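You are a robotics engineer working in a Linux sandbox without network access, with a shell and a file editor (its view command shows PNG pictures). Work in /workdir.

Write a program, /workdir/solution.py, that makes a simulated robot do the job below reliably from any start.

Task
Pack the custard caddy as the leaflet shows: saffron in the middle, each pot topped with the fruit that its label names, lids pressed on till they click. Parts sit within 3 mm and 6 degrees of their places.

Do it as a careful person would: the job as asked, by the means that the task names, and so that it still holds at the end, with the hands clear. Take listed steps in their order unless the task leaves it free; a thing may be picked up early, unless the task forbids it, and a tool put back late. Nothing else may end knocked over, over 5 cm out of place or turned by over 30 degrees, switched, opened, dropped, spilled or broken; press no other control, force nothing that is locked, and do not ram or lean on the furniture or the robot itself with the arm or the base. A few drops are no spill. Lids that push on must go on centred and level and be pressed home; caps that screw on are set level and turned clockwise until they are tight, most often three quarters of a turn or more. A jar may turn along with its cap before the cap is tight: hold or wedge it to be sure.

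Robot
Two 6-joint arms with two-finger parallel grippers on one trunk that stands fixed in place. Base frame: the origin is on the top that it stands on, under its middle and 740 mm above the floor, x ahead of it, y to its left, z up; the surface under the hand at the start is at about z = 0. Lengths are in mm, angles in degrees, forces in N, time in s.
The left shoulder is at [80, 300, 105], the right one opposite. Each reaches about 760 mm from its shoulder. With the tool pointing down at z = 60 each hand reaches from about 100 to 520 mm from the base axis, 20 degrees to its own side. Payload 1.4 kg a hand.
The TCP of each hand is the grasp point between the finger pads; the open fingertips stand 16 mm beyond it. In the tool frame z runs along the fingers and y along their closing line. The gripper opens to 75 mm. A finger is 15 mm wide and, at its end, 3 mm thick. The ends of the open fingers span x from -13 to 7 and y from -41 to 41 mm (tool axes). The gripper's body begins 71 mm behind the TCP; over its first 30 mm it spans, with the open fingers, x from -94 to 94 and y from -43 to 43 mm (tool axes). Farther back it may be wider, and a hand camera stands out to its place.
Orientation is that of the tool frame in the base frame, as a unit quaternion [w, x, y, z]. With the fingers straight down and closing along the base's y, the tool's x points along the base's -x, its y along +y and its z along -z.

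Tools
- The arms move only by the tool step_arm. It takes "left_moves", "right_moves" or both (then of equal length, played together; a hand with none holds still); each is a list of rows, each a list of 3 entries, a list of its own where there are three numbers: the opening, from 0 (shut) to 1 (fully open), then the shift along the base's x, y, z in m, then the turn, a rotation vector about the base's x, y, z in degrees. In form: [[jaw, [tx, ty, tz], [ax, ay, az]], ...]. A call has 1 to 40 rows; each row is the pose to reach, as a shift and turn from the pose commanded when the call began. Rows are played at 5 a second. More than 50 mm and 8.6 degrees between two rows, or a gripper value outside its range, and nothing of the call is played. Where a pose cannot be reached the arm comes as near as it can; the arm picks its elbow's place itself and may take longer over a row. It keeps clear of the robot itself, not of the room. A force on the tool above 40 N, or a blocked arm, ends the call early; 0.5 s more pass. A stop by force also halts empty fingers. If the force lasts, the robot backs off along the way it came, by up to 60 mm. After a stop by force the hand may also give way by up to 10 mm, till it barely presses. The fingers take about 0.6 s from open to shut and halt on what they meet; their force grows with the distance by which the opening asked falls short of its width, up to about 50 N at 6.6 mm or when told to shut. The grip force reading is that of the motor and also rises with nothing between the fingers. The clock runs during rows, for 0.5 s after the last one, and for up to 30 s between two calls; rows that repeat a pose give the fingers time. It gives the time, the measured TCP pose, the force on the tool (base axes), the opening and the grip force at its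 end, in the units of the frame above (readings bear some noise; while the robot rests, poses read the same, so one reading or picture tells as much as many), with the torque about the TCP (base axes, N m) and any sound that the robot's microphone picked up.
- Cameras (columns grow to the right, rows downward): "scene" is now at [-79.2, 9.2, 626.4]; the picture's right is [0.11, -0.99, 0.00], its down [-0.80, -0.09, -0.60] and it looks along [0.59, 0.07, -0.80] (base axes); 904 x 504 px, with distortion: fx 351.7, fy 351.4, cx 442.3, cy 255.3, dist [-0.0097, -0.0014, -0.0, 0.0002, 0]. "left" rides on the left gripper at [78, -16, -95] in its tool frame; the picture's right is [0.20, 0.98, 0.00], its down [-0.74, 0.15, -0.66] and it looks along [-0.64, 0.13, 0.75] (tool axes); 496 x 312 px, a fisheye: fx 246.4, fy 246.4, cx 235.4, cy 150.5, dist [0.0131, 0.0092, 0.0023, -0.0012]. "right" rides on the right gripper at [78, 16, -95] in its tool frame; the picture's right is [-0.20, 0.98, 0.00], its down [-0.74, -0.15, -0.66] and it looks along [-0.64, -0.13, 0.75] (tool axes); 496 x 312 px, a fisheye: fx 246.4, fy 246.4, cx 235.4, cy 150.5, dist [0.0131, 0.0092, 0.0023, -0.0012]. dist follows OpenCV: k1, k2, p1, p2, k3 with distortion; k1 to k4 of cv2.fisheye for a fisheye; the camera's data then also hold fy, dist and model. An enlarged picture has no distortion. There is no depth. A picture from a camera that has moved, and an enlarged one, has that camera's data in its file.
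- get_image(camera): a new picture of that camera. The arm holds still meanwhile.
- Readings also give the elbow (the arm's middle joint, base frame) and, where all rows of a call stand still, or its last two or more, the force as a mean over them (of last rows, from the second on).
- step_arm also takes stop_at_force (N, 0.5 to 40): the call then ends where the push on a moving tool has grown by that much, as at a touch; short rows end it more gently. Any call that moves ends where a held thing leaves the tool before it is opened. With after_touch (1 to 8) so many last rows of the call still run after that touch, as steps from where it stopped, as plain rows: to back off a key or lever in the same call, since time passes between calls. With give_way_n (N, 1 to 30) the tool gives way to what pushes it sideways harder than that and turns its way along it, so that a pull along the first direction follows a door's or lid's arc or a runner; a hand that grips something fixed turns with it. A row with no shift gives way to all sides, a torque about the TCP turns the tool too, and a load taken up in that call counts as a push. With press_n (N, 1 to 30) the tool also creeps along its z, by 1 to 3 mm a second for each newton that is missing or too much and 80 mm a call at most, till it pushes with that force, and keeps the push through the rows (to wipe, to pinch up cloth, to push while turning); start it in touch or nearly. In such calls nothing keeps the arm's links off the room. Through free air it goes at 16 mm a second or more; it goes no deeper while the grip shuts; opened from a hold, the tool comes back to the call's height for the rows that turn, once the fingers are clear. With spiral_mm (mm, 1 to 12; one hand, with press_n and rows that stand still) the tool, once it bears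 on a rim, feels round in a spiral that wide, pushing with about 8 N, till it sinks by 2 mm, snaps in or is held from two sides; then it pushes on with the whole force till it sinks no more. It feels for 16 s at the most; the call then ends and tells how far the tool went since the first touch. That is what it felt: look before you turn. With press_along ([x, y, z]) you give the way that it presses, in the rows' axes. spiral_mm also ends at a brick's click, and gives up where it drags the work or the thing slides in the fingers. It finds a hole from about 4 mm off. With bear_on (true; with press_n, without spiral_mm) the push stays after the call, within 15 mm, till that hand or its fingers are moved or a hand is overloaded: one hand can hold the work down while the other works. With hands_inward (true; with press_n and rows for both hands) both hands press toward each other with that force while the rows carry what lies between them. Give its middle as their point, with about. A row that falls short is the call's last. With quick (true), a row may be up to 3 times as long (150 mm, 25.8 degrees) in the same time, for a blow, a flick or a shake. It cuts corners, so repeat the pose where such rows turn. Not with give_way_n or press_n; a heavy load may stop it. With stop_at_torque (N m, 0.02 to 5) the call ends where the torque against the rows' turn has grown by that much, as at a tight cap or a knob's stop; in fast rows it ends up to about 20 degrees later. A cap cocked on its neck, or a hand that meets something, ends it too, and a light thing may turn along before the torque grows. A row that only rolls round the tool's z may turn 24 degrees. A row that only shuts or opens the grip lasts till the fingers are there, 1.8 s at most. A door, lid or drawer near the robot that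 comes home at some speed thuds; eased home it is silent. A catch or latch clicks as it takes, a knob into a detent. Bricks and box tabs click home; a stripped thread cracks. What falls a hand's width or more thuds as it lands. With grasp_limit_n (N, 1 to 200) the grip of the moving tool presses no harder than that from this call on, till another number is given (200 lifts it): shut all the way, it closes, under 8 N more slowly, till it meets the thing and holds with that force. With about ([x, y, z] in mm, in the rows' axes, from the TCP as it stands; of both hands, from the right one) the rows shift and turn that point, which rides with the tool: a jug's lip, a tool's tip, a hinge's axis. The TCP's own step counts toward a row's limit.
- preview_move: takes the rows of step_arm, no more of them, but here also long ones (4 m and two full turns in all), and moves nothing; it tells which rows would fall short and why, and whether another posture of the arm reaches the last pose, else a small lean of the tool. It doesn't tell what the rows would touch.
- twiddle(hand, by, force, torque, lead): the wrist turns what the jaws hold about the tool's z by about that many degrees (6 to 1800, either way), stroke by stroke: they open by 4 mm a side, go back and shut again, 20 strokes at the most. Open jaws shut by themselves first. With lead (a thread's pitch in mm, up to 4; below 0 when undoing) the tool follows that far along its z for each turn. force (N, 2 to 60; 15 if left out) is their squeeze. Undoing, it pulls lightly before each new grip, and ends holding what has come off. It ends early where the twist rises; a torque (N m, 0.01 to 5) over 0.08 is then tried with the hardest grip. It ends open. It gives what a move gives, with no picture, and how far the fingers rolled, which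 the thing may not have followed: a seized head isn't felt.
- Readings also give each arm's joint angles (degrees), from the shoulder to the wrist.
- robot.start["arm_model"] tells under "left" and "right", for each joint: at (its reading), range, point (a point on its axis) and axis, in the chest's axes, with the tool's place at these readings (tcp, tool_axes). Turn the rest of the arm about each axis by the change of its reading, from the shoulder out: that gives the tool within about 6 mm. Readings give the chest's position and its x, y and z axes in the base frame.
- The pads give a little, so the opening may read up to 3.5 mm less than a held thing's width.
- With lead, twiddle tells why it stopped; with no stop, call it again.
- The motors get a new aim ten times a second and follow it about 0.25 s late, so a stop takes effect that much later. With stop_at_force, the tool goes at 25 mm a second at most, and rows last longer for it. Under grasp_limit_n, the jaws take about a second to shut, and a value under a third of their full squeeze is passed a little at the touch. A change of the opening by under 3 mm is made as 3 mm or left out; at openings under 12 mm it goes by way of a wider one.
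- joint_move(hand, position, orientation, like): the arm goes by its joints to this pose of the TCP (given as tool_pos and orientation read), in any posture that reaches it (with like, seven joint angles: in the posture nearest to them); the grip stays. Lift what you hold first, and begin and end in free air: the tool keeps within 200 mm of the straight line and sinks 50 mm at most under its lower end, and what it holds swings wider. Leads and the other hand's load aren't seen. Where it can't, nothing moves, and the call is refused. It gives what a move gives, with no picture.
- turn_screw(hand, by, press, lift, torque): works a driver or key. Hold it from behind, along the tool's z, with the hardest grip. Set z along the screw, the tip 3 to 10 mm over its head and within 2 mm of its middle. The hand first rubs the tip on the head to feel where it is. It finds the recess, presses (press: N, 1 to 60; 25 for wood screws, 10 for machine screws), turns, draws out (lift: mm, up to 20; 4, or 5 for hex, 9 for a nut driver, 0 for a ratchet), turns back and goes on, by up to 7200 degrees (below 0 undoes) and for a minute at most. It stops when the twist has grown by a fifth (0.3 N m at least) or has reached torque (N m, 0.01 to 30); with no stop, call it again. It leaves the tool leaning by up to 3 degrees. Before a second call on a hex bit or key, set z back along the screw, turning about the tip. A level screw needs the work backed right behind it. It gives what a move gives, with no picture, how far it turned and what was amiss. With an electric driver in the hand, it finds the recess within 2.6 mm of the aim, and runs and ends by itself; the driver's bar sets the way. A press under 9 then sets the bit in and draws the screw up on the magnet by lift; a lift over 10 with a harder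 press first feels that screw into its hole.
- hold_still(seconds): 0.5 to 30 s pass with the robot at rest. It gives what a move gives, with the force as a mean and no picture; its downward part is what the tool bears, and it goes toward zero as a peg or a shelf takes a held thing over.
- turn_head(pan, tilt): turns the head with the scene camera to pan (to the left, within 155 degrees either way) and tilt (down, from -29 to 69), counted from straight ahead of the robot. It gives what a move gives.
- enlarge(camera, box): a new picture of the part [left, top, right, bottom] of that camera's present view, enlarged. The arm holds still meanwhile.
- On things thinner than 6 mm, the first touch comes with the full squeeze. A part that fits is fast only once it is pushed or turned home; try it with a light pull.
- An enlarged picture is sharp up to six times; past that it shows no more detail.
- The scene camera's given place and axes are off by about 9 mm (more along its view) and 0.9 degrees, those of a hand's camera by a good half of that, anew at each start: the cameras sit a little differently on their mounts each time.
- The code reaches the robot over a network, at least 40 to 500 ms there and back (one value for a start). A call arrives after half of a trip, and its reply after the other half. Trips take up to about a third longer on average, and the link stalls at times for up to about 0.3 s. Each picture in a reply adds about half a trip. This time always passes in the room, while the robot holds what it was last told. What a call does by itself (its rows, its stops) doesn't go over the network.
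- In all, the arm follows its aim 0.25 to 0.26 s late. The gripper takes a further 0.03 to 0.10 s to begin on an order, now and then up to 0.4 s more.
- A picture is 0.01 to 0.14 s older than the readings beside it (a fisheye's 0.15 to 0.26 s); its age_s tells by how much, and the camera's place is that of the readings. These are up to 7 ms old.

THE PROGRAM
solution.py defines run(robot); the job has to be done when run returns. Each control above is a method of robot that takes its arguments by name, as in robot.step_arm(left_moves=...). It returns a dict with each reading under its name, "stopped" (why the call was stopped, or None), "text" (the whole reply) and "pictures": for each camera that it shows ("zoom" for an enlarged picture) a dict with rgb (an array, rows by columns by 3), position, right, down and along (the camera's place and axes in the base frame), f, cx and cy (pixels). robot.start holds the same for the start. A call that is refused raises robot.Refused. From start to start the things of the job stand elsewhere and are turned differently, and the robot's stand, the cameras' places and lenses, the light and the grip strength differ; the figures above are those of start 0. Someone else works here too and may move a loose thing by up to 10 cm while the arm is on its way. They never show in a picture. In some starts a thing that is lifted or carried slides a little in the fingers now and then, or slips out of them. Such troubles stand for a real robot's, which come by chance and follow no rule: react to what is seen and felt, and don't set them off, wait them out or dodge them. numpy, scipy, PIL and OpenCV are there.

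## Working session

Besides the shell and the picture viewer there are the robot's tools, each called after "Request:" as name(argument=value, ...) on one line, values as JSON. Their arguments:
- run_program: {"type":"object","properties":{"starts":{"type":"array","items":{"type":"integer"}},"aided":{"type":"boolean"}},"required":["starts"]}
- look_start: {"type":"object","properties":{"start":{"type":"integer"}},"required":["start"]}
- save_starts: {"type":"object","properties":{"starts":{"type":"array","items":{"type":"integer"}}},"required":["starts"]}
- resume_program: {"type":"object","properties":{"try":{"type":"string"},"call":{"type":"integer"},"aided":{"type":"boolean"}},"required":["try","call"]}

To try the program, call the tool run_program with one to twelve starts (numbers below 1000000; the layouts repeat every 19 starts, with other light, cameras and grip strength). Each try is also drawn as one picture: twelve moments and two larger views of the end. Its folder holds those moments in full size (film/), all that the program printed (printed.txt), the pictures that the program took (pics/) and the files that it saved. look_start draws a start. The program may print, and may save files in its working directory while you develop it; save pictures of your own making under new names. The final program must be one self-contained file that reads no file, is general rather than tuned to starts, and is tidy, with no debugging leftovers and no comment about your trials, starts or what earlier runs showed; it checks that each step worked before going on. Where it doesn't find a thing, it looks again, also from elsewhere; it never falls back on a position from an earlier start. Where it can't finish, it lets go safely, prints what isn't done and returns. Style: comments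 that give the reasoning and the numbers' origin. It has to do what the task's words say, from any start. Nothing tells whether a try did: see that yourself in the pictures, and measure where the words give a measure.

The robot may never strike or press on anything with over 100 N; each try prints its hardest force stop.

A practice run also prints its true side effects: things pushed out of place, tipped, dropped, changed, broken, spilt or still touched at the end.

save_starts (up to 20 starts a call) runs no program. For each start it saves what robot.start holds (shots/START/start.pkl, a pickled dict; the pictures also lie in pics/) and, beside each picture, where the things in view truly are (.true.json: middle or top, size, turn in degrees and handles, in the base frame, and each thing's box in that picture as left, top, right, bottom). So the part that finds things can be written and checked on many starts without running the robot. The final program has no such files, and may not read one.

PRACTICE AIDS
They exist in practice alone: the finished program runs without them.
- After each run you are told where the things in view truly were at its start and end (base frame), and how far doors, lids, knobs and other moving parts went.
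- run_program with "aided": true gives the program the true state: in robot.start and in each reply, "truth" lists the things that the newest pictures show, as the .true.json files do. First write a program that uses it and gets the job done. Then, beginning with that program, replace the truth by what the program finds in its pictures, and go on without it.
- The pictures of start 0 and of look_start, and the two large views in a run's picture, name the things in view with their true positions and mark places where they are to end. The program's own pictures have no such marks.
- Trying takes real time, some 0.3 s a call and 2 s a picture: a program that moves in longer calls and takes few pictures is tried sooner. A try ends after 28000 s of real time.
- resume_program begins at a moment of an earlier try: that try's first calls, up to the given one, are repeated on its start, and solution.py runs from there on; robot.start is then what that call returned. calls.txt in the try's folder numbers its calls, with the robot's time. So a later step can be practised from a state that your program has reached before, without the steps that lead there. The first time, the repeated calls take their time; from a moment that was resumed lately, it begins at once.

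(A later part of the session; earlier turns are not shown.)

```bash
cd /workdir && cat src/35_solids.py src/40_shapes.py src/50_robot.py
```

```text
# ---------------------------------------------------------------------------
# Solids, for keeping clear of things and for knowing what hides what.
# ---------------------------------------------------------------------------

def ring(radius, z, count=24):
    angle = np.arange(count) * 2 * np.pi / count
    return np.stack([radius * np.cos(angle), radius * np.sin(angle), z + 0 * angle], 1)


def turned(*profile, count=48):
    """Points on a body of revolution, from (radius, z) pairs."""
    return np.vstack([ring(radius, z, count) for radius, z in profile])


def block(low, high, spacing):
    """Points all over the surface of a box."""
    axes = [np.linspace(a, b, 1 + int(np.ceil((b - a) / spacing))) for a, b in zip(low, high)]
    points = np.stack(grid(*axes), 1)
    return points[np.any((points == low) | (points == high), 1)]


class Prism:
    """An upright box, or with `rounded` a cylinder, between two corners, less its `hollows`."""

    def __init__(self, low, high, rounded=False, hollows=()):
        low, high = np.array(low, float), np.array(high, float)
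        self.middle, self.half, self.hollows = (low + high) / 2, (high - low) / 2, hollows
        self.radius = self.half[:2].min() if rounded else 0.0
        self.core = self.half[:2] - self.radius
        corners = np.stack(grid([-1, 1], [-1, 1], [-1, 1]), 1) * np.r_[self.core, self.half[2]]
        self.cloud = np.unique((self.middle + corners[:, None] + ring(self.radius, 0, 16)).reshape(-1, 3), axis=0)

    def distance(self, points):
        """Signed distance from the surface, negative inside."""
        offset = abs(points - self.middle)
        flat = offset[..., :2] - self.core
        side = norm(np.maximum(flat, 0)) + np.minimum(flat.max(-1), 0) - self.radius
        end = offset[..., 2] - self.half[2]
        distance = np.hypot(np.maximum(side, 0), np.maximum(end, 0)) + np.minimum(np.maximum(side, end), 0)
        for hollow in self.hollows:
            distance = np.maximum(distance, -hollow.distance(points))
        return distance


def bore(radius, floor, x=0, y=0):
    return Prism((x - radius, y - radius, floor), (x + radius, y + radius, 500), rounded=True)


# A finger's sections as measured in the hand's pictures: z, back x, front x, thickness.
FINGER = np.array([[16.5, -7, 6, 3], [3, -18, 6.5, 5], [-12, -31, 7, 7.5], [-35, -52, 8, 17], [-60, -70, 11, 28]])
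# The gripper's body lies behind the fingers; the wrist's motors follow it up to 270 mm from the TCP.
BODY = np.vstack([block((-94, -45, -180), (12, 45, -71), 28), block((-84, -40, -270), (-4, 40, -215), 45)])
CAMERA_CASE = block((-15, -15, -28), (15, 15, 4), 16)


def finger_points(opening):
    points = []
    for z in (16.5, 13, 9.5, 6, 1, -5, -12, -23, -35, -48, -60):
        back, front, thickness = (np.interp(-z, -FINGER[:, 0], column) for column in FINGER[:, 1:].T)
        x, y, side = grid(np.linspace(back, front, 2 + int((front - back) / 12)), [0, thickness], [-1, 1])
        points.append(np.stack([x, side * (opening / 2 + y), z + 0 * x], 1))
    return np.vstack(points)


def hand_points(opening, mount):
    return np.vstack([finger_points(opening), BODY, place_of(mount, CAMERA_CASE)])

# ---------------------------------------------------------------------------
# The shapes. Sizes and colour changes were measured in enlarged pictures from
# several sides. `detail` (mm) is the step at which a shape's edges are sampled.
# ---------------------------------------------------------------------------

CADDY_TOP, WELL_FLOOR = 28.7, 11.2
# Heights in a pot: the custard, the shoulder on which the lid comes to sit, and the rim.
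CUSTARD_TOP, SHOULDER, RIM = 43.3, 45.3, 53.0
# Each label's well (mm from the middle well) and its ink's colour against the wood.
WELLS = {"apple": (-50, 50), "banana": (50, 50), "strawberry": (-50, -50), "grape": (50, -50)}
INKS = {"apple": (-0.38, -0.35, 0.25), "banana": (0.09, 0.0, 0.55),
        "strawberry": (-0.59, 0.5, -0.1), "grape": (-0.65, 0.2, -0.4)}


class Caddy:
    """Origin: on the table under the middle well; the labels read along x."""

    name, detail, doubt = "caddy", 0.5, 0.0
    solid = Prism((-100, -105, 0), (100, 100, CADDY_TOP),
                  hollows=[bore(18.55, WELL_FLOOR)] + [bore(28.55, WELL_FLOOR, *xy) for xy in WELLS.values()])

    def __init__(self, filled=()):
        rows = [rectangle(-100, 100, -105, 100, CADDY_TOP, 12, any_change(0.2))]
        if "tin" not in filled:
            rows.append(arc(18.55, 26.8, brighter(0.25), count=20))
        for name, (x, y) in WELLS.items():
            ink, middle = np.array(INKS[name]), 61 * np.sign(x)
            rows.append(rectangle(middle - 30.85, middle + 30.85, y - 50.85, y - 34.15, 29.2, 6, -ink))
            # The yellow ring differs from the wood in hue alone, which the cameras smear.
            if name != "banana":
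                rows.append(arc(33.4, 29, brighter(-0.7 * ink[0]), count=28, centre=(x, y)))
                rows.append(arc(31.2, 29, brighter(0.7 * ink[0]), count=28, centre=(x, y)))
            if name not in filled:
                rows.append(arc(28.55, 26.8, brighter(0.25), count=28, centre=(x, y)))
        self.rows = np.vstack(rows)

    def edges(self, eye):
        return self.rows


class Fingers:
    """The dark outline of the fingers as their own camera sees it; origin: the TCP."""

    detail, doubt = 0.2, 0.0
    # x, y beyond half the opening, z
    INNER = np.array([[-45.3, 1.8, -30], [-6.7, -0.1, 14.6], [5, 0.3, 16.4]])
    OUTER = np.array([[6.2, 2.9, 14], [6.15, 4.9, 3], [6.35, 7.5, -12], [7.1, 16.6, -35]])
    CORNERS = np.array([[-7, 0, 16], [6, 0, 16.5], [6, 3, 16], [-7, 3, 15], [6.4, 7.5, -12],
                        [8, 0, -12], [-30, 0, -12], [-30, 7.5, -12], [-70, 2, -60], [11, 2, -60],
                        [11, 30, -60], [-70, 30, -60]])

    def __init__(self, opening):
        rows, self.solids = [], []
        for side in (-1, 1):
            def placed(points):
                return (points + Y * opening / 2) * [1, side, 1]
            for nodes, counts, across in ((self.INNER, (16, 10), -side), (self.OUTER, (8, 6, 8), side)):
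                nodes = placed(nodes)
                rows += [line(a, b, across * Y, n, brighter(0.5))
                         for a, b, n in zip(nodes, nodes[1:], counts)]
            self.solids += [placed(self.CORNERS[:8]), placed(self.CORNERS[4:])]
        self.rows = np.vstack(rows)

    def edges(self, eye):
        return self.rows


class Board:
    name, solid = "board", Prism((-130, -120, 0), (130, 120, 10))


class Leaflet:
    """Origin: the middle of its foot, z running up the card, which leans back."""

    name, lean, solid = "leaflet", 17 * DEG, Prism((0, -215, 0), (12, 215, 300))


class Post:
    """The robot's own middle column, which carries the head."""

    name, solid = "post", Prism((-120, -50, 0), (40, 50, 700))


class Plate:
    """What an arm is bolted on, with the margin that the robot itself keeps from it."""

    name, solid = "plate", Prism((-70, -125, 0), (75, 125, 56))


class Part:
    """A loose thing. Origin: the middle of its underside when it sits as in the caddy.

    `rests` are the attitudes in which it can lie on a flat top. A part that `spins` looks the
    same at any turn about its z. One that `rolls` is too round to show a tilt; it is taken as it lies.
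    """

    def __init__(self, name, hull, rests, spins=False, rolls=False, detail=0.25, doubt=0.008, hollows=()):
        self.name, self.hull, self.spins, self.rolls = name, hull, spins, rolls
        self.detail, self.doubt = detail, doubt
        self.rests = np.concatenate([np.reshape(R, (-1, 3, 3)) for R in rests])
        self.solid = Prism(hull.cloud.min(0), hull.cloud.max(0), spins or rolls, hollows)

    def edges(self, eye):
        return self.hull.edges(eye)

    def leeway(self, T, shift, turn, axes=np.eye(3)):
        """The freedom for fitting it near this pose, less the turns that don't show."""
        own = np.diag([not self.rolls, not self.rolls, not self.spins])
        turns = T[:3, :3] @ own @ T[:3, :3].T @ (axes * turn) * DEG
        directions, sizes, _ = np.linalg.svd(turns)
        return np.hstack([freedom(shift, 0, axes),
                          freedom(0, np.round(sizes / DEG, 3), directions, T[:3, :3] @ self.solid.middle)])

    def lying_leeway(self, T, shift, turn, height=2.0):
        """The same for a part at rest, which is level unless it is taken to lean on something."""
        slant = np.arccos(np.clip(self.rests[:, 2] @ T[2, :3], -1, 1)).min()
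        tilt = turn if slant > 5 * DEG else 1.0
        return self.leeway(T, (shift, shift, height), (tilt, tilt, turn))


class Tin(Part):
    """A gold ring runs round the top of its cap."""

    def edges(self, eye):
        return np.vstack([self.hull.edges(eye), arc(16.3, 38.6, any_change(0.4), count=36),
                          arc(17.2, 38.6, any_change(0.4), count=36)])


class Pot(Part):
    """The clear wall hardly shows: the edges are the custard's, and the rim's two sides."""

    CUSTARD = Convex(turned((26.7, 4.3), (26.7, 42.4)), lambda c, n: (-0.1, 0.1, 0.55), 48)

    def edges(self, eye):
        return np.vstack([self.CUSTARD.edges(eye), arc(26.7, 42.4, brighter(-0.12), eye, (0, 70), 40),
                          arc(24.6, 52.9, brighter(-0.15), eye, (0, 75), 40),
                          arc(25.4, 52.9, any_change(0.25), eye, (95, 180), 40),
                          arc(28.1, 45.3, any_change(0.2), eye, (0, 80), 30)])


class Lid(Part):
    """A clear dome on a frosted skirt.

    From afar the skirt's top shows as a bright ring. From near all its edges show, but the
    hand's shadow may darken any of its faces.
    """

    def edges(self, eye):
        if norm(eye) > 450:
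            skirt = [arc(26.6, 8.1, brighter(0.25), count=56), arc(29.55, 8.1, brighter(-0.17), count=40)]
        else:
            faint = any_change(0.15)
            skirt = [arc(26.6, 8.1, faint), arc(29.55, 8.1, faint),
                     arc(26.6, 0, faint, eye, (115, 180)), arc(29.55, 0, any_change(0.25), eye, (0, 70))]
        return np.vstack([self.hull.edges(eye), *skirt])


def yaws(count, R=np.eye(3), span=360):
    return rot_about(UP, np.arange(count) * span * DEG / count) @ R


def wedge(radius, angle, half_length, long_radius, skin, flesh):
    """A piece of an ellipsoid with cut ends. It lies on a cut face, its skin toward +y."""
    x, swing = grid(np.linspace(-half_length, half_length, 13), np.linspace(0, angle, 9))
    r = radius * np.sqrt(1 - (x / long_radius) ** 2)
    cloud = np.vstack([np.stack([x, r * np.cos(swing), r * np.sin(swing)], 1), [-half_length * X, half_length * X]])
    cuts = np.array([X, -X, -UP, [0, -np.sin(angle), np.cos(angle)]])
    return Convex(cloud - Y * radius / 2,
                  lambda c, n: np.where((n @ cuts.T).max(1, keepdims=True) > 0.999, flesh, skin), 80)


def berry():
    """The strawberry's radius is a cubic in the direction; its tip points along +x."""
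    x, y, z = BALL.T
    radius = (14.49 - 0.09 * x - 0.23 * y - 0.35 * z + 0.59 * x * y - 0.14 * x * z - 0.5 * y * z
              + x * x * (0.86 + 0.64 * x - 1.1 * y + 0.54 * z) - 1.76 * x * y * z
              + y * y * (1.16 - 1.83 * x + 1.39 * y + 0.74 * z))
    return BALL * radius[:, None] + 14.5 * UP


BALL = turned(*[(np.sin(a), np.cos(a)) for a in np.linspace(0.01, np.pi - 0.01, 15)], count=28)
UPRIGHT, ON_SIDE, UPSIDE_DOWN = rot_about(X, np.array([0, 90, 180]) * DEG)
POT = Pot("pot", Convex(turned((28.1, 0), (28.1, SHOULDER), (25.4, RIM)), lambda c, n: (-0.1, 0.16, 0.7), 40),
          [UPRIGHT, yaws(12, ON_SIDE), UPSIDE_DOWN], spins=True, hollows=[bore(23.6, CUSTARD_TOP)])
LID = Lid("lid", Convex(turned((29.55, 0), (29.44, 25), (26.8, 33), (23.5, 39), (20.6, 42.1)),
                        lambda c, n: any_change(-0.2), 40), [UPRIGHT, yaws(12, ON_SIDE), UPSIDE_DOWN], spins=True)
TIN = Tin("tin", Convex(turned((17.4, 0), (18.05, 29.6), (18.03, 38.4)), lambda c, n: np.where(
    c[:, 2:] > 29.6, (-1.0, 0.9, 0.14), (-0.45, 0.3, 1.1)), 90),
    [UPRIGHT, yaws(12, ON_SIDE), UPSIDE_DOWN], spins=True)
BANANA = Part("banana", Convex(turned((12.9, 0), (14.4, 2), (14.4, 14.3), (12.9, 16.3)), lambda c, n: np.where(
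    abs(n[:, 2:]) > 0.99, (0.15, 0.06, 0.32), (-0.1, 0.09, 0.42)), 70),
    [UPRIGHT, yaws(6, ON_SIDE, 180)], spins=True, doubt=0.015)
GRAPE = Part("grape", Convex(BALL * (12.2, 11.1, 11) + 11 * UP, lambda c, n: (-1.1, 0.5, -0.12), 50),
             [yaws(4, span=180)], rolls=True)
STRAWBERRY = Part("strawberry", Convex(berry(), lambda c, n: (-1.3, 0.95, 0.0), 70), [yaws(12)],
                  rolls=True, detail=0.4, doubt=0.025)
APPLE = Part("apple", wedge(23.8, 64.5 * DEG, 17.9, 24.6, (-0.7, 0.7, 0.36), (-0.1, 0.06, 0.3)), [yaws(12)])
LEMON = Part("lemon", wedge(24, 58 * DEG, 25, 31, (-0.3, 0.1, 1.2), (-0.35, 0.0, 0.5)), [yaws(12)])


# ---------------------------------------------------------------------------
# The robot's controls, in terms of true poses.
# ---------------------------------------------------------------------------

FULL_OPENING = 75.0
# Row lengths, a row lasting 0.2 s: well under the limits of 50 mm and 8.6 degrees.
FREE_PACE, CARRY_PACE, SLOW_PACE = (36.0, 7 * DEG), (20.0, 4 * DEG), (7.0, 2 * DEG)
# How far each joint trails its command when crept to and fro, less a fifth against overshoot.
FRICTION = np.array([0.12, 0.4, 0.4, 0.28, 0.2, 0.12]) * DEG
# Joint angles that draw an arm up and out of the scene camera's view of the table.
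REST = {"left": np.array([20, -25, -10, 80, 0, 0]) * DEG,
        "right": np.array([-20, -25, -10, 80, 0, 0]) * DEG}


def camera_pose(picture):
    axes = np.stack([picture["right"], picture["down"], picture["along"]], 1)
    return pose(Rotation.from_matrix(axes).as_matrix(), picture["position"])


def tool_reading(reply, side):
    w, x, y, z = reply[side + "_orientation"]
    return pose(Rotation.from_quat([x, y, z, w]).as_matrix(), reply[side + "_tool_pos"])


class Lens:
    """Takes enlarged pictures of given points with one of the cameras."""

    def __init__(self, robot, name):
        given = robot.start["pictures"][name]
        self.robot, self.name, self.fisheye = robot, name, given.get("model") == "fisheye"
        self.f, self.centre = given["f"], np.array([given["cx"], given["cy"]])
        self.size = np.array(np.shape(given["rgb"])[1::-1])

    def pixels(self, camera, points):
        """Where points lie in the plain picture; its slight distortion doesn't matter here."""
        local = place_of(inv(camera), points)
        if self.fisheye:
            angle = np.arctan2(norm(local[..., :2]), local[..., 2])
            return self.centre + self.f * angle[..., None] * unit(local[..., :2])
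        return self.centre + self.f * local[..., :2] / np.maximum(local[..., 2:], 1.0)

    def sees(self, camera, points):
        pixels = self.pixels(camera, points)
        return np.all((pixels > 0) & (pixels < self.size), -1)

    def enlarge(self, low, high):
        low = np.clip(low, 0, self.size - 40)
        box = [float(v) for v in (*low, *np.clip(high, low + 40, self.size))]
        return self.robot.enlarge(camera=self.name, box=box)["pictures"]["zoom"]

    def picture(self, camera, points):
        pixels = self.pixels(camera, points)
        return self.enlarge(pixels.min(0), pixels.max(0))


def straight(A, B):
    """Poses from A to B, close enough together to stand for the line."""
    step = step_between(A, B)
    count = 2 + int(max(norm(step[:3]) / 8, norm(step[3:]) / (2 * DEG)))
    return moved(A, np.linspace(0, 1, count)[:, None] * step)


class Arm:
    """One arm, its gripper and its camera.

    Every move is given as a change from the last reading. The command's lead over the reading
    is thereby carried along, and nothing has to be known about it after a stop.
    """

    def __init__(self, robot, side):
        self.robot, self.side, self.lens = robot, side, Lens(robot, side)
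        mount = inv(tool_reading(robot.start, side)) @ camera_pose(robot.start["pictures"][side])
        self.model = ArmModel(side, mount)
        self.jaw, self.lead = FULL_OPENING, 0 * FRICTION
        self.calibrated, self.load = False, None
        self.note(robot.start)

    def note(self, reply):
        self.reply = reply
        self.q = self.model.joints_read(tool_reading(reply, self.side))
        self.opening = reply[self.side + "_gripper_width"]

    @property
    def tool(self):
        return self.model.tool_at(self.q)

    @property
    def camera(self):
        return self.tool @ self.model.mount

    def send(self, steps, **options):
        """Plays rows; true if they ran to their end."""
        rows = [[float(self.jaw / FULL_OPENING), (s[:3] / 1000).tolist(), (s[3:] / DEG).tolist()]
                for s in steps]
        self.note(self.robot.step_arm(**{self.side + "_moves": rows}, **options))
        return not self.reply["stopped"]

    def play(self, rows, **options):
        """Goes through rows of joint readings, each joint led by its friction's width."""
        leads = [self.lead]
        for change in np.diff(np.vstack([self.q, rows]), axis=0):
            leads.append(np.clip(leads[-1] + 3 * change, -FRICTION, FRICTION))
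        aims = self.model.reading_at(np.vstack([self.q, rows]) + leads)
        # Twenty rows turn the tool by less than half a turn, which a rotation vector can hold.
        # The last one is repeated, so that the arm is at rest for readings and pictures.
        for k in range(0, len(rows), 20):
            part = aims[k + 1:k + 21]
            if not self.send(step_between(aims[k], np.concatenate([part, part[-1:]])), **options):
                self.lead = 0 * FRICTION
                return False
        self.lead = np.clip(leads[-1] + rows[-1] - self.q, -FRICTION, FRICTION)
        return True

    def follow(self, joints, pace, **options):
        """Goes along a path of joint readings, starting and ending softly."""
        joints = np.vstack([self.q, joints])
        poses = self.model.reading_at(joints)
        steps = step_between(poses[:-1], poses[1:])
        length = np.cumsum(np.maximum(norm(steps[:, :3]) / pace[0], norm(steps[:, 3:]) / pace[1]))
        count = int(np.ceil(length[-1])) + 1
        speeds = np.r_[0.5, np.ones(max(count - 2, 0)), 0.5]
        at = np.cumsum(speeds) / speeds.sum() * length[-1]
        return self.play(np.stack([np.interp(at, np.r_[0, length], q) for q in joints.T], 1), **options)

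    def glide(self, tool, pace=SLOW_PACE, **options):
        """Moves the tool along a straight line."""
        return self.follow(self.model.joints_for(straight(self.tool, tool)[1:]), pace, **options)

    def miss(self, tool):
        """How far the tool is from a pose, a degree counting as a millimetre."""
        step = step_between(self.tool, tool)
        return max(norm(step[:3]), norm(step[3:]) / DEG)

    def settle(self, tool, within, tries=4):
        """Corrects in free air until the reading agrees; each move errs anew by about 1 mm."""
        for _ in range(tries):
            if self.miss(tool) < within or not self.glide(tool):
                break

    def rise(self, height):
        """Goes straight up, or as nearly so as the joints allow."""
        joints = self.model.joints_for(straight(self.tool, shifted(self.tool, height * UP))[1:])
        low, high = np.minimum(JOINT_LOW - 2 * DEG, self.q), np.maximum(JOINT_HIGH + 2 * DEG, self.q)
        return self.follow(np.clip(joints, low, high), SLOW_PACE)

    def set_jaw(self, opening, **options):
        self.jaw = float(np.clip(opening, 0, FULL_OPENING))
        self.send(np.zeros((3, 6)), **options)

    def look(self, points):
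        """A View of these points with the fingers marked as hidden."""
        picture = self.lens.picture(self.camera, points)
        # The camera's place is given more finely than the tool's own reading.
        self.q = self.model.joints_read(camera_pose(picture) @ inv(self.model.given_mount))
        view = View(picture, self.camera)
        for solid in Fingers(self.opening).solids:
            view.hide(place_of(self.tool, solid), 1.0)
        return view
```

```bash
cd /workdir && cat src/60_room.py src/70_survey.py
```

```text
# ---------------------------------------------------------------------------
# What is known to stand on the table, and ways through it.
# ---------------------------------------------------------------------------

TRAVEL_MARGIN = 16.0


class Thing:
    def __init__(self, shape, T):
        self.shape, self.pose = shape, T

    @property
    def middle(self):
        return place_of(self.pose, self.shape.solid.middle)

    @property
    def cloud(self):
        return place_of(self.pose, self.shape.solid.cloud)


ROBOT_PARTS = [Thing(Post, pose())] + [Thing(Plate, pose(p=foot)) for foot in FOOT.values()]


def clearance(tools, points, things):
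    """For each tool pose, the least distance of its points from the table and the things."""
    world = place_of(tools, points)
    least = world[..., 2].min(-1)
    for thing in things:
        # Only points within 40 mm of a thing's bounds are worth measuring; more is ample anyway.
        cloud = thing.cloud
        near = np.all((world > cloud.min(0) - 40) & (world < cloud.max(0) + 40), -1)
        distance = np.full(near.shape, 40.0)
        distance[near] = thing.shape.solid.distance(place_of(inv(thing.pose), world[near]))
        least = np.minimum(least, distance.min(-1))
    return least


def own_room(model, tools, points):
    """How far the hand's points stay from its upper arm, whose axis the robot keeps 50 mm from."""
    link = model.foot @ link_poses(model.joints_for(tools))[1]
    local = place_of(inv(link) @ tools, points) - JOINT_AT[1]
    local[..., 2] -= np.clip(local[..., 2], 0, UPPER_ARM)
    return norm(local).min(-1) - 50


def way_between(model, start, goal, points, things):
    """The lowest path of joint readings that keeps a margin, and the margin that it keeps."""
    ends = model.tool_at(np.array([start, goal]))
    wanted = min(TRAVEL_MARGIN, clearance(ends, points, things).min() - 1)
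    best = None
    for rise in (None, 0, 15, 30, 50, 75, 110, 150):
        stations = [start, goal]
        if rise is not None:
            heights = ends[:, 2, 3]
            raised = shifted(ends, UP * (heights.max() + rise - heights)[:, None])
            stations[1:1] = np.clip(model.joints_for(raised), JOINT_LOW, JOINT_HIGH)
        path = np.vstack([np.linspace(a, b, 2 + int(abs(b - a).max() / (2 * DEG)))[1:]
                          for a, b in zip(stations, stations[1:])])
        margin = clearance(model.tool_at(path), points, things).min()
        if best is None or margin > best[1]:
            best = path, margin
        if margin >= wanted:
            break
    return best


def outlooks(model, point, distances):
    """Tool poses within reach from which the hand's camera faces a point."""
    azimuth = np.arctan2(*(point - model.foot[:3, 3])[1::-1])
    heading, lean, roll, distance = grid(np.arange(-90, 91, 22.5) * DEG + azimuth, np.arange(-30, 41, 14) * DEG,
                                         np.array([-24, 0, 24]) * DEG, distances)
    tools = pose(tool_axes(heading, lean) @ rot_about(X, roll))
    cameras = tools @ model.mount
    tools[:, :3, 3] = point - distance[:, None] * cameras[:, :3, 2] - cameras[:, :3, 3]
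    tools = tools[model.slack(tools) > 2 * DEG]
    return tools[own_room(model, tools, hand_points(FULL_OPENING, model.mount)) > 10]


# ---------------------------------------------------------------------------
# Finding everything with the scene camera. Its enlarged pictures are redrawn as
# one view straight down from the same eye, in which the table has one scale.
# ---------------------------------------------------------------------------

# The stretch of table that the arms can reach, and a little more (far left and near right).
TABLE = np.array([[640.0, 700, 0], [90, -700, 0]])
MAP_SCALE = 1.5
LOOKING_DOWN = np.stack([-Y, -X, -UP], 1)


def top_view(pictures, camera):
    eye = camera[:3, 3]
    cx, cy = MAP_SCALE * (TABLE[0] - eye)[1::-1]
    size = tuple(int(v) for v in MAP_SCALE * (TABLE[0] - TABLE[1])[1::-1])
    top = np.array([[MAP_SCALE * eye[2], 0, cx], [0, MAP_SCALE * eye[2], cy], [0, 0, 1]])
    rgb = np.zeros((size[1], size[0], 3), np.uint8)
    for p in pictures:
        lens = np.array([[p["f"], 0, p["cx"]], [0, p["f"], p["cy"]], [0, 0, 1]])
        cv2.warpPerspective(np.asarray(p["rgb"]), top @ LOOKING_DOWN.T @ camera[:3, :3] @ np.linalg.inv(lens),
                            size, rgb, borderMode=cv2.BORDER_TRANSPARENT)
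    view = View({"rgb": rgb, "f": top[0, 0], "cx": cx, "cy": cy}, pose(LOOKING_DOWN, eye))
    view.hidden[rgb.max(2) == 0] = 1
    return view


def against_table(view):
    """Each pixel's colour, counted against the white of the table."""
    colours = view.colours(1.5)
    return colours - np.median(colours[::5, ::5][view.hidden[::5, ::5] == 0], 0)


def disc(radius):
    return cv2.getStructuringElement(cv2.MORPH_ELLIPSE, (2 * int(radius) + 1,) * 2)


def coloured(view):
    """Deep shadows can be as yellow as 0.2; the apple's flesh in full light has only 0.17."""
    light, red, yellow = cv2.split(against_table(view))
    mask = (red > 0.17) | (yellow > np.clip(0.15 - 0.25 * light, 0.11, 0.25))
    return (mask & (view.hidden == 0)).astype(np.uint8)


def custard_map(view):
    light, red, yellow = cv2.split(against_table(view))
    return 0.6 * ((yellow > 0.35) & (red < 0.5)).astype(np.float32)


def lid_map(view):
    """The lids are bluer than what lies around them, by about 0.1."""
    blue = -against_table(view)[..., 1:].sum(2)
    around = np.clip(128 + 400 * blue, 0, 255).astype(np.uint8)
    around[cv2.dilate(coloured(view) | view.hidden, disc(4)) > 0] = 128
    return np.clip((blue - (cv2.medianBlur(around, 181) - np.float32(128)) / 400) / 0.06, -0.3, 1)


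def caddy_guesses(view):
    """The four ways in which the caddy could fill the largest solid patch of colour."""
    # The median closes the gaps that the lettering leaves.
    mask = cv2.medianBlur(coloured(view), 41)
    depth = cv2.distanceTransform(np.pad(mask, 1), cv2.DIST_L2, 5)[1:-1, 1:-1]
    if depth.max() < 70 * MAP_SCALE:
        raise Trouble("the caddy isn't in view")
    # The patch's core is free of the smaller things that touch it in the picture.
    count, labels = cv2.connectedComponents((depth > 0.55 * depth.max()).astype(np.uint8))
    pixels = np.argwhere(labels == labels.flat[np.argmax(depth)])[:, ::-1]
    centre, _, angle = cv2.minAreaRect(view.point_at_height(pixels, 0.7 * CADDY_TOP)[:, :2].astype(np.float32))
    return standing(*centre, 0, (angle + np.arange(4) * 90) * DEG)


def straight_edges(view, z, yaw_range):
    """For each yaw: a frame, and maps of the edges along its y and along its x at height z.

    A map's cell [i, j] lies at (2 i, 2 j) mm in the frame.
    """
    grey = view.colours(1.5)[..., 0].copy()
    plain = 1 - cv2.dilate(coloured(view) | view.hidden, disc(5)).astype(np.float32)
    cells = np.stack(np.meshgrid(np.arange(0.0, 700, 2), np.arange(0.0, 1400, 2), 0.0, indexing="ij"), -1)[:, :, 0]
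    for yaw in yaw_range:
        frame = standing(*TABLE.mean(0)[:2], z, yaw) @ pose(p=(-350, -700, 0))
        at = view.project(place_of(frame, cells)).astype(np.float32)
        level = cv2.remap(grey, at, None, cv2.INTER_LINEAR, borderMode=cv2.BORDER_REPLICATE)
        free = cv2.remap(plain, at, None, cv2.INTER_LINEAR)
        # Sharp lines count, soft shadows and grain don't: bends of the brightness, averaged along them.
        yield frame, *(free * np.tanh(abs(cv2.blur(cv2.Sobel(level, -1, *order, ksize=1), run)) / 0.04)
                       for order, run in (((0, 2), (7, 1)), ((2, 0), (1, 7))))


def find_leaflet(view, caddy):
    """The card's foot is the longest straight line behind the caddy."""
    best = (0.0, None)
    for frame, lines, _ in straight_edges(view, 0, np.arange(-14, 14.1, 0.7) * DEG):
        lines = cv2.blur(lines, (int(Leaflet.solid.half[1]), 1), borderType=cv2.BORDER_CONSTANT)
        lines[:int(place_of(inv(frame), caddy[:3, 3])[0] + 110) // 2] = 0
        i, j = np.unravel_index(np.argmax(lines), lines.shape)
        if lines[i, j] > best[0]:
            best = lines[i, j], frame @ pose(rot_about(Y, Leaflet.lean), (2 * i, 2 * j, 0))
    return [Thing(Leaflet, best[1])] if best[0] > 0.4 else []


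def find_boards(view):
    """The boards are as white as the table; their four sides are sought together."""
    long, short = (int(h) for h in Board.solid.half[:2])
    found = []
    for frame, along_y, along_x in straight_edges(view, 7, np.arange(-16, 16.1, 1) * DEG):
        along_y, along_x = cv2.dilate(along_y, np.ones((3, 1))), cv2.dilate(along_x, np.ones((1, 3)))
        along_y, along_x = cv2.blur(along_y, (long, 1)), cv2.blur(along_x, (1, short))
        total = sum(np.roll(along_y, k * short // 2, 0) + np.roll(along_x, k * long // 2, 1) for k in (-1, 1)) / 4
        for _ in range(2):
            i, j = np.unravel_index(np.argmax(total), total.shape)
            found.append((total[i, j], frame @ standing(2 * i, 2 * j, -7, 90 * DEG)))
            total[:, max(j - long, 0):j + long] = 0
    boards = []
    for score, T in sorted(found, key=lambda f: -f[0]):
        if score > 0.3 and len(boards) < 2 and all(norm(b.middle - T[:3, 3]) > 240 for b in boards):
            boards.append(Thing(Board, T))
    return boards


def lift_needed(part, T, supports):
    """How far a part must rise to lie on the table and the given boxes, not in or over them."""
    points = place_of(T, part.hull.cloud)
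    floor = np.zeros(len(points))
    for thing in supports:
        solid = thing.shape.solid
        over = np.all(abs(place_of(inv(thing.pose), points) - solid.middle)[:, :2] < solid.half[:2] - 2, 1)
        floor[over] = np.maximum(floor[over], 2 * solid.half[2])
    return (floor - points[:, 2]).max()


def laid_down(part, T, eye, supports):
    """The pose slid along the line of sight until the part rests on something."""
    sight = eye - place_of(T, part.solid.middle)
    for _ in range(3):
        T = shifted(T, sight / sight[2] * lift_needed(part, T, supports))
    return T


def resting_guesses(part, view, point, supports, rests):
    """Poses that put a part on the line of sight to a point; at a board's edge it may lean."""
    middle, leans = view.point_at_height(view.project(point), part.solid.middle[2] + 5), [np.eye(3)]
    for thing in [] if part.rolls else supports:
        local = place_of(inv(thing.pose), middle) - thing.shape.solid.middle
        beyond = abs(local[:2]) - thing.shape.solid.half[:2]
        for k in np.flatnonzero((beyond > -12) & (beyond.max() < part.solid.half[0] + 12)):
            leans.append(rot(22 * DEG * np.sign(local[k]) * np.cross(UP, thing.pose[:3, k])))
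    return np.array([laid_down(part, pose(lean @ R, middle - lean @ R @ part.solid.middle), view.eye, supports)
                     for lean in leans for R in rests])


def overlap(view, part, T, patch):
    """Intersection over union of a part's silhouette and a patch (a convex polygon of pixels)."""
    outline = cv2.convexHull(view.project(place_of(T, part.hull.cloud)).astype(np.float32))
    common = cv2.intersectConvexConvex(outline, patch)[0]
    return common / (cv2.contourArea(outline) + cv2.contourArea(patch) - common)


def likeness(view, tint, part, T):
    """How well the hues of the faces that show agree with the picture, from 0 to 1."""
    hull = part.hull
    sight = unit(place_of(inv(T), view.eye) - hull.centres)
    weights = hull.areas * np.maximum(np.sum(sight * hull.planes[:, :3], 1), 0)
    pixels = view.project(place_of(T, 0.85 * hull.centres + 0.15 * part.solid.middle))
    weights = weights * view.shows(pixels)
    seen = cv2.remap(tint, pixels[None].astype(np.float32), None, cv2.INTER_LINEAR)[0]
    wanted = hull.colours[:, 1:]
    misfit = norm(seen - wanted) / (0.06 + 0.3 * norm(wanted))
    return weights @ np.exp(-0.5 * misfit ** 2) / (weights.sum() + 1e-9)


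def find_large(part, count, view, evidence, supports):
    """Pots or lids: fitted at the peaks of a map, each hiding what it explains from the next.

    They are sought upright first, and only if some are missing in any attitude.
    """
    found, small = [], dict(dsize=None, fx=1 / 3, fy=1 / 3, interpolation=cv2.INTER_AREA)
    for rests, spots in ((part.rests[:1], 6), (part.rests[1:], 2)):
        left = evidence.copy()
        for _ in range(count + 6):
            smooth = cv2.GaussianBlur(cv2.resize(left * (view.hidden == 0), **small), (0, 0), 5 * MAP_SCALE)
            if len(found) == count or smooth.max() < 0.4:
                break
            peak = 3 * np.array(np.unravel_index(np.argmax(smooth), smooth.shape)[::-1]) + 1
            cv2.circle(left, peak.tolist(), int(18 * MAP_SCALE), 0, -1)
            guesses = resting_guesses(part, view, view.point_at_height(peak, 0), supports, rests)
            best = fit(part, shifted(guesses[:, None], ring(7, 0, spots)), view,
                       lambda T: part.lying_leeway(T, 5, 7))
            if best.score > 0.47 and best.shown > 0.5:
                found.append(Thing(part, laid_down(part, best.pose, view.eye, supports)))
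                view.hide(place_of(found[-1].pose, part.hull.cloud), 1.5)
    return found


def find_small(parts, view, supports):
    """Each patch of colour is tried as each part; the best matches are handed out first."""
    tint = against_table(view)[..., 1:].copy()
    mask = cv2.morphologyEx(coloured(view), cv2.MORPH_OPEN, disc(4 * MAP_SCALE))
    patches = [cv2.convexHull(c).astype(np.float32)
               for c in cv2.findContours(mask, cv2.RETR_EXTERNAL, cv2.CHAIN_APPROX_SIMPLE)[0]]
    matches = []
    for k, patch in enumerate(patches):
        moments = cv2.moments(patch)
        point = view.point_at_height(np.array([moments["m10"], moments["m01"]]) / moments["m00"], 0)
        for part in parts:
            def worth(T):
                return overlap(view, part, T, patch) * likeness(view, tint, part, T)
            guesses = sorted(resting_guesses(part, view, point, supports, part.rests), key=worth)[-5:]
            if worth(guesses[-1]) > 0.1:
                fits = [fit(part, T, view, part.lying_leeway(T, 3, 10)) for T in guesses]
                matches += [(f.score * worth(f.pose), k, part, f.pose) for f in fits]
    found, used = [], set()
    for value, k, part, T in sorted(matches, key=lambda m: -m[0]):
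        if value > 0.1 and not {k, part} & used:
            used |= {k, part}
            found.append(Thing(part, laid_down(part, T, view.eye, supports)))
    return found


class Head:
    """The scene camera. The head is turned once and stays so, and so its calibration holds.

    The caddy stands flat on the table and shows its pose to a fraction of a millimetre. The
    frame used from then on is the one in which it first stood where this camera saw it.
    """

    def __init__(self, robot):
        robot.turn_head(pan=0, tilt=56)
        self.lens = Lens(robot, "scene")
        self.camera = camera_pose(robot.get_image(camera="scene")["pictures"]["scene"])
        self.calibrated = False

    def tiles(self):
        """Eight enlargements that cover the table at about 2 pixels a millimetre."""
        pixels = self.lens.pixels(self.camera, block(TABLE[1] + 60 * Y, TABLE[0] - 60 * Y + 40 * UP, 2000))
        low, high = np.maximum(pixels.min(0), 0), np.minimum(pixels.max(0), self.lens.size)
        step = (high - low) / (4, 2)
        return [self.lens.enlarge(low + step * k - 2, low + step * k + step + 2)
                for k in np.stack(grid(range(4), range(2)), 1)]

    def find_caddy(self, tiles, shape):
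        view = top_view(tiles, self.camera)
        found = fit(shape, caddy_guesses(view), view, freedom((6, 6, 4), (0.5, 0.5, 3)), tries=2)
        if found.score < 0.4:
            raise Trouble("the caddy isn't in view")
        close = View(self.lens.picture(self.camera, place_of(found.pose, 1.1 * shape.solid.cloud)), self.camera)
        seen = fit(shape, found.pose, close, freedom(3, 0.7)).pose
        x, y, _ = close.point_at_height(close.project(seen[:3, 3]), 0)
        T = standing(x, y, 0, yaw_of(seen))
        if not self.calibrated:
            self.camera, self.calibrated = T @ inv(seen) @ self.camera, True
        return T
```

```bash
cd /workdir && cat src/80_plan.py
```

```text
# ---------------------------------------------------------------------------
# Choosing a hand, a grip and where to set a part down. Costs have no unit; an
# easy carry costs about 4.
# ---------------------------------------------------------------------------

FINGERTIP = 16.5
# How far back from a grip the hand looks at a part, and how far it rises afterwards.
LOOK_FAR, LOOK_NEAR, LIFT = 95.0, 48.0, 40.0
RELAY_COST = 9.0
HEADINGS, LEANS = np.arange(0, 360, 15), np.arange(-180, 180, 7.5)
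# On the table a part may be let go this far from level (degrees): all of them then rock back.
TILTS = np.arange(-4, 5) * 7.5


def backed(tool, distance):
    return tool @ pose(p=-distance * UP)


def tilt_cost(degrees):
    return (degrees / 7.5) ** 2


def effort(model, tools, opening, things, taking=False, strict=True):
    """A cost for each tool pose, infinite where the hand can't work.

    It grows with the lean of the hand, with the slope of the closing line, near the joints'
    limits and near other things. The hand leaves straight up; when `taking` it comes in along
    its fingers. Plans are `strict`, which leaves a reserve for how the grip turns out.
    """
    shape, tools = tools.shape[:-2], tools.reshape(-1, 4, 4)
    cost = np.full(len(tools), np.inf)
    lean, slope = np.pi - tilt_of(tools), abs(np.arcsin(tools[:, 2, 1]))
    k = np.flatnonzero((lean < (53 if strict else 65) * DEG) & (slope < 37 * DEG))
    if len(k):
        way = [tools[k], shifted(tools[k], 20 * UP), shifted(tools[k], LIFT * UP)]
        way = np.array(way + [backed(tools[k], d) for d in (20, LOOK_NEAR, LOOK_FAR) if taking])
        slack = model.slack(way).min(0) + (0 if strict else 3 * DEG)
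        k, way, slack = k[slack > 0], way[:, slack > 0], slack[slack > 0]
    if len(k):
        points = hand_points(opening, model.mount)
        room = np.minimum(clearance(way, points, things), own_room(model, way, points)).min(0)
        cost[k] = np.where(room > (1.2 if strict else -1), (lean[k] / (24 * DEG)) ** 2 + (slope[k] / (12 * DEG)) ** 2
                           + 3 * np.exp(-slack / (7 * DEG)) + 8 * np.exp(-room / 3.5), np.inf)
    return cost.reshape(shape)


class Hold:
    """A way to hold a part, with its grips (tool poses in the part's frame) by heading and lean.

    The fingers close on `width` with `force`, around the point `height` up the part's axis,
    and their tips reach `reach` past it. They come in `spare` wider than the part, and open by
    `play` to let it go, `drop` above its seat.
    """

    def __init__(self, part, spare, raised, width, force, height, reach, play, drop, headings=HEADINGS):
        self.width, self.force, self.play, self.drop = width, force, play, drop
        self.opening, self.allowed = min(width + spare, FULL_OPENING), np.isin(HEADINGS, headings)
        axes = tool_axes(HEADINGS[:, None] * DEG, LEANS * DEG)
        # From the side the part is gripped about its middle, from below as far past that.
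        middle = part.solid.middle[2]
        point = (middle + (height + raised - middle) * np.cos(LEANS * DEG))[:, None] * UP
        self.grips = pose(axes, point - (FINGERTIP - reach) * axes[..., 2])

    def taking(self, model, T, things):
        cost = np.full(self.grips.shape[:2], np.inf)
        cost[self.allowed] = effort(model, T @ self.grips[self.allowed], self.opening, things, taking=True)
        return cost

    def leaving(self, model, goal, things):
        tools = shifted(goal.pose, self.drop * UP * goal.final) @ self.grips
        cost = effort(model, tools, self.width + self.play, things)
        if goal.any_spin:
            cost = np.broadcast_to(cost.min(0), cost.shape)
        if not goal.final:
            cost = np.min([np.roll(cost, round(tilt / 7.5), 1) + tilt_cost(tilt) for tilt in TILTS], 0)
        return cost


def holds(part, *sizes):
    """The usual hold first; then, for tight places, one with the fingers nearly shut and one higher up."""
    return [Hold(part, spare, raised, *sizes) for spare, raised in ((20, 0), (8, 0), (8, 3), (8, 6))]


# Fruit dents from 7 N on, and at 15 N a lid goes 3 mm out of round. The apple is taken by its
# flat ends; opened that wide the fingers would wedge in the pot's mouth, so it is let go above it.
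# Pots and tin are pushed a little past their seats, which the soft arm takes up.
#                     width, force, height, reach, play, drop
HOLDS = {TIN: holds(TIN, 36, 20, 33, 7, 12, -1.5),
         POT: holds(POT, 56, 20, 37, 12, 12, -1.5),
         LID: holds(LID, 59, 4, 16, 10, 10, 2),
         BANANA: holds(BANANA, 29, 3, 10, 4.5, 4.5, 1.5),
         GRAPE: holds(GRAPE, 23, 3, 11, 5.5, 7, 1),
         STRAWBERRY: holds(STRAWBERRY, 30, 3, 14.5, 5.5, 5, 1.5),
         APPLE: holds(APPLE, 36, 3, 11.5, 3, 6, 5, (90, 270))}


class Goal:
    """Where a part is to be left: its seat if `final`, else a stop on the way."""

    def __init__(self, T, any_spin, final=False):
        self.pose, self.any_spin, self.final = T, any_spin, final


class Move:
    """One carry; its cost includes that of the carries that have to follow."""

    def __init__(self, cost=np.inf, arm=None, hold=None, grip=None, goal=None):
        self.cost, self.arm, self.hold, self.grip, self.goal = cost, arm, hold, grip, goal

    def __lt__(self, other):
        return self.cost < other.cost


def free_spots(things, near):
    """A few flat places with room for a part and a hand, the nearest first."""
    x, y = grid(np.arange(180.0, 481, 15), np.arange(-480.0, 481, 15))
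    spots, room = np.stack([x, y, 0 * x], 1), np.full(len(x), np.inf)
    for thing in things:
        local = place_of(inv(thing.pose), spots + 5 * UP)
        if thing.shape is Board:
            beyond = (abs(local[:, :2]) - Board.solid.half[:2]).max(1)
            spots[beyond < 0, 2] = 2 * Board.solid.half[2]
            room = np.minimum(room, abs(beyond) + 20)
        else:
            room = np.minimum(room, thing.shape.solid.distance(local))
    chosen = []
    for k in np.argsort(norm(spots - near) + 3 * np.maximum(75 - room, 0)):
        if room[k] > 52 and len(chosen) < 6 and all(norm(spots[k] - s) > 90 for s in chosen):
            chosen.append(spots[k])
    return chosen


def resting(part, R, spot):
    """Poses with these attitudes that have the part's middle over a spot and its lowest point on it."""
    lowest = (R[..., 2, :] @ part.hull.cloud.T).min(-1)
    return pose(R, spot - R @ part.solid.middle * [1, 1, 0] - lowest[..., None] * UP)


def plan(arms, thing, hold, seat, things):
    """The best next Move that brings a thing to its seat, or nearer to that.

    Set down on the way, a part can be stood up, turned, gripped anew or handed to the other
    arm. Where it can't be stood up at once, it is first laid on its side in a better direction.
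    """
    part, options = thing.shape, []

    def offer(goal, further):
        options.append((goal, [further + hold.leaving(arm.model, goal, things) for arm in arms]))

    def taking(T):
        return [hold.taking(arm.model, T, things) for arm in arms]

    def best(costs):
        totals = [(a + b, arm, goal) for goal, leaving in options for a, b, arm in zip(costs, leaving, arms)]
        total, arm, goal = min(totals, key=lambda t: t[0].min())
        return Move(total.min(), arm, hold, hold.grips.reshape(-1, 4, 4)[np.argmin(total)], goal)

    first = taking(thing.pose)
    if np.min(first) == np.inf:
        return Move()
    offer(seat, 0.0)
    spots = free_spots(things, (thing.middle + 2 * seat.pose[:3, 3]) / 3)
    stages = [(UPRIGHT[None] if seat.any_spin else yaws(8), RELAY_COST + 3)]
    if tilt_of(thing.pose) > 45 * DEG:
        stages.append((yaws(8, ON_SIDE), np.inf))
    for attitudes, good_enough in stages:
        if best(first).cost < good_enough:
            break
        for stop in [T for spot in spots for T in resting(part, attitudes, spot)]:
            further = RELAY_COST + best(taking(stop)).cost
            if further + 1 < best(first).cost:
                offer(Goal(stop, seat.any_spin), further)
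    return best(first)


def way_to_leave(model, load, goal, things):
    """The pose in which to leave a held part at a goal, given how it sits in the fingers."""
    part, hold = load.thing.shape, load.hold
    spins = np.arange(0, 360, 5) if goal.any_spin else np.array([0] if goal.final else [-10, 0, 10])
    poses, more = goal.pose @ pose(rot_about(UP, spins * DEG)), 0.0
    if not goal.final:
        lowest = place_of(goal.pose, part.hull.cloud)[:, 2].min()
        spot = np.r_[place_of(goal.pose, part.solid.middle)[:2], lowest]
        closing = (poses @ inv(load.grasp))[:, :3, 1]
        poses = resting(part, rot(TILTS[:, None, None] * DEG * closing) @ poses[:, :3, :3], spot)
        more = tilt_cost(TILTS)[:, None]
    tools = shifted(poses, hold.drop * UP * goal.final) @ inv(load.grasp)
    cost = more + effort(model, tools, hold.width + hold.play, things, strict=False)
    return poses.reshape(-1, 4, 4)[np.argmin(cost)] if cost.min() < np.inf else None
```

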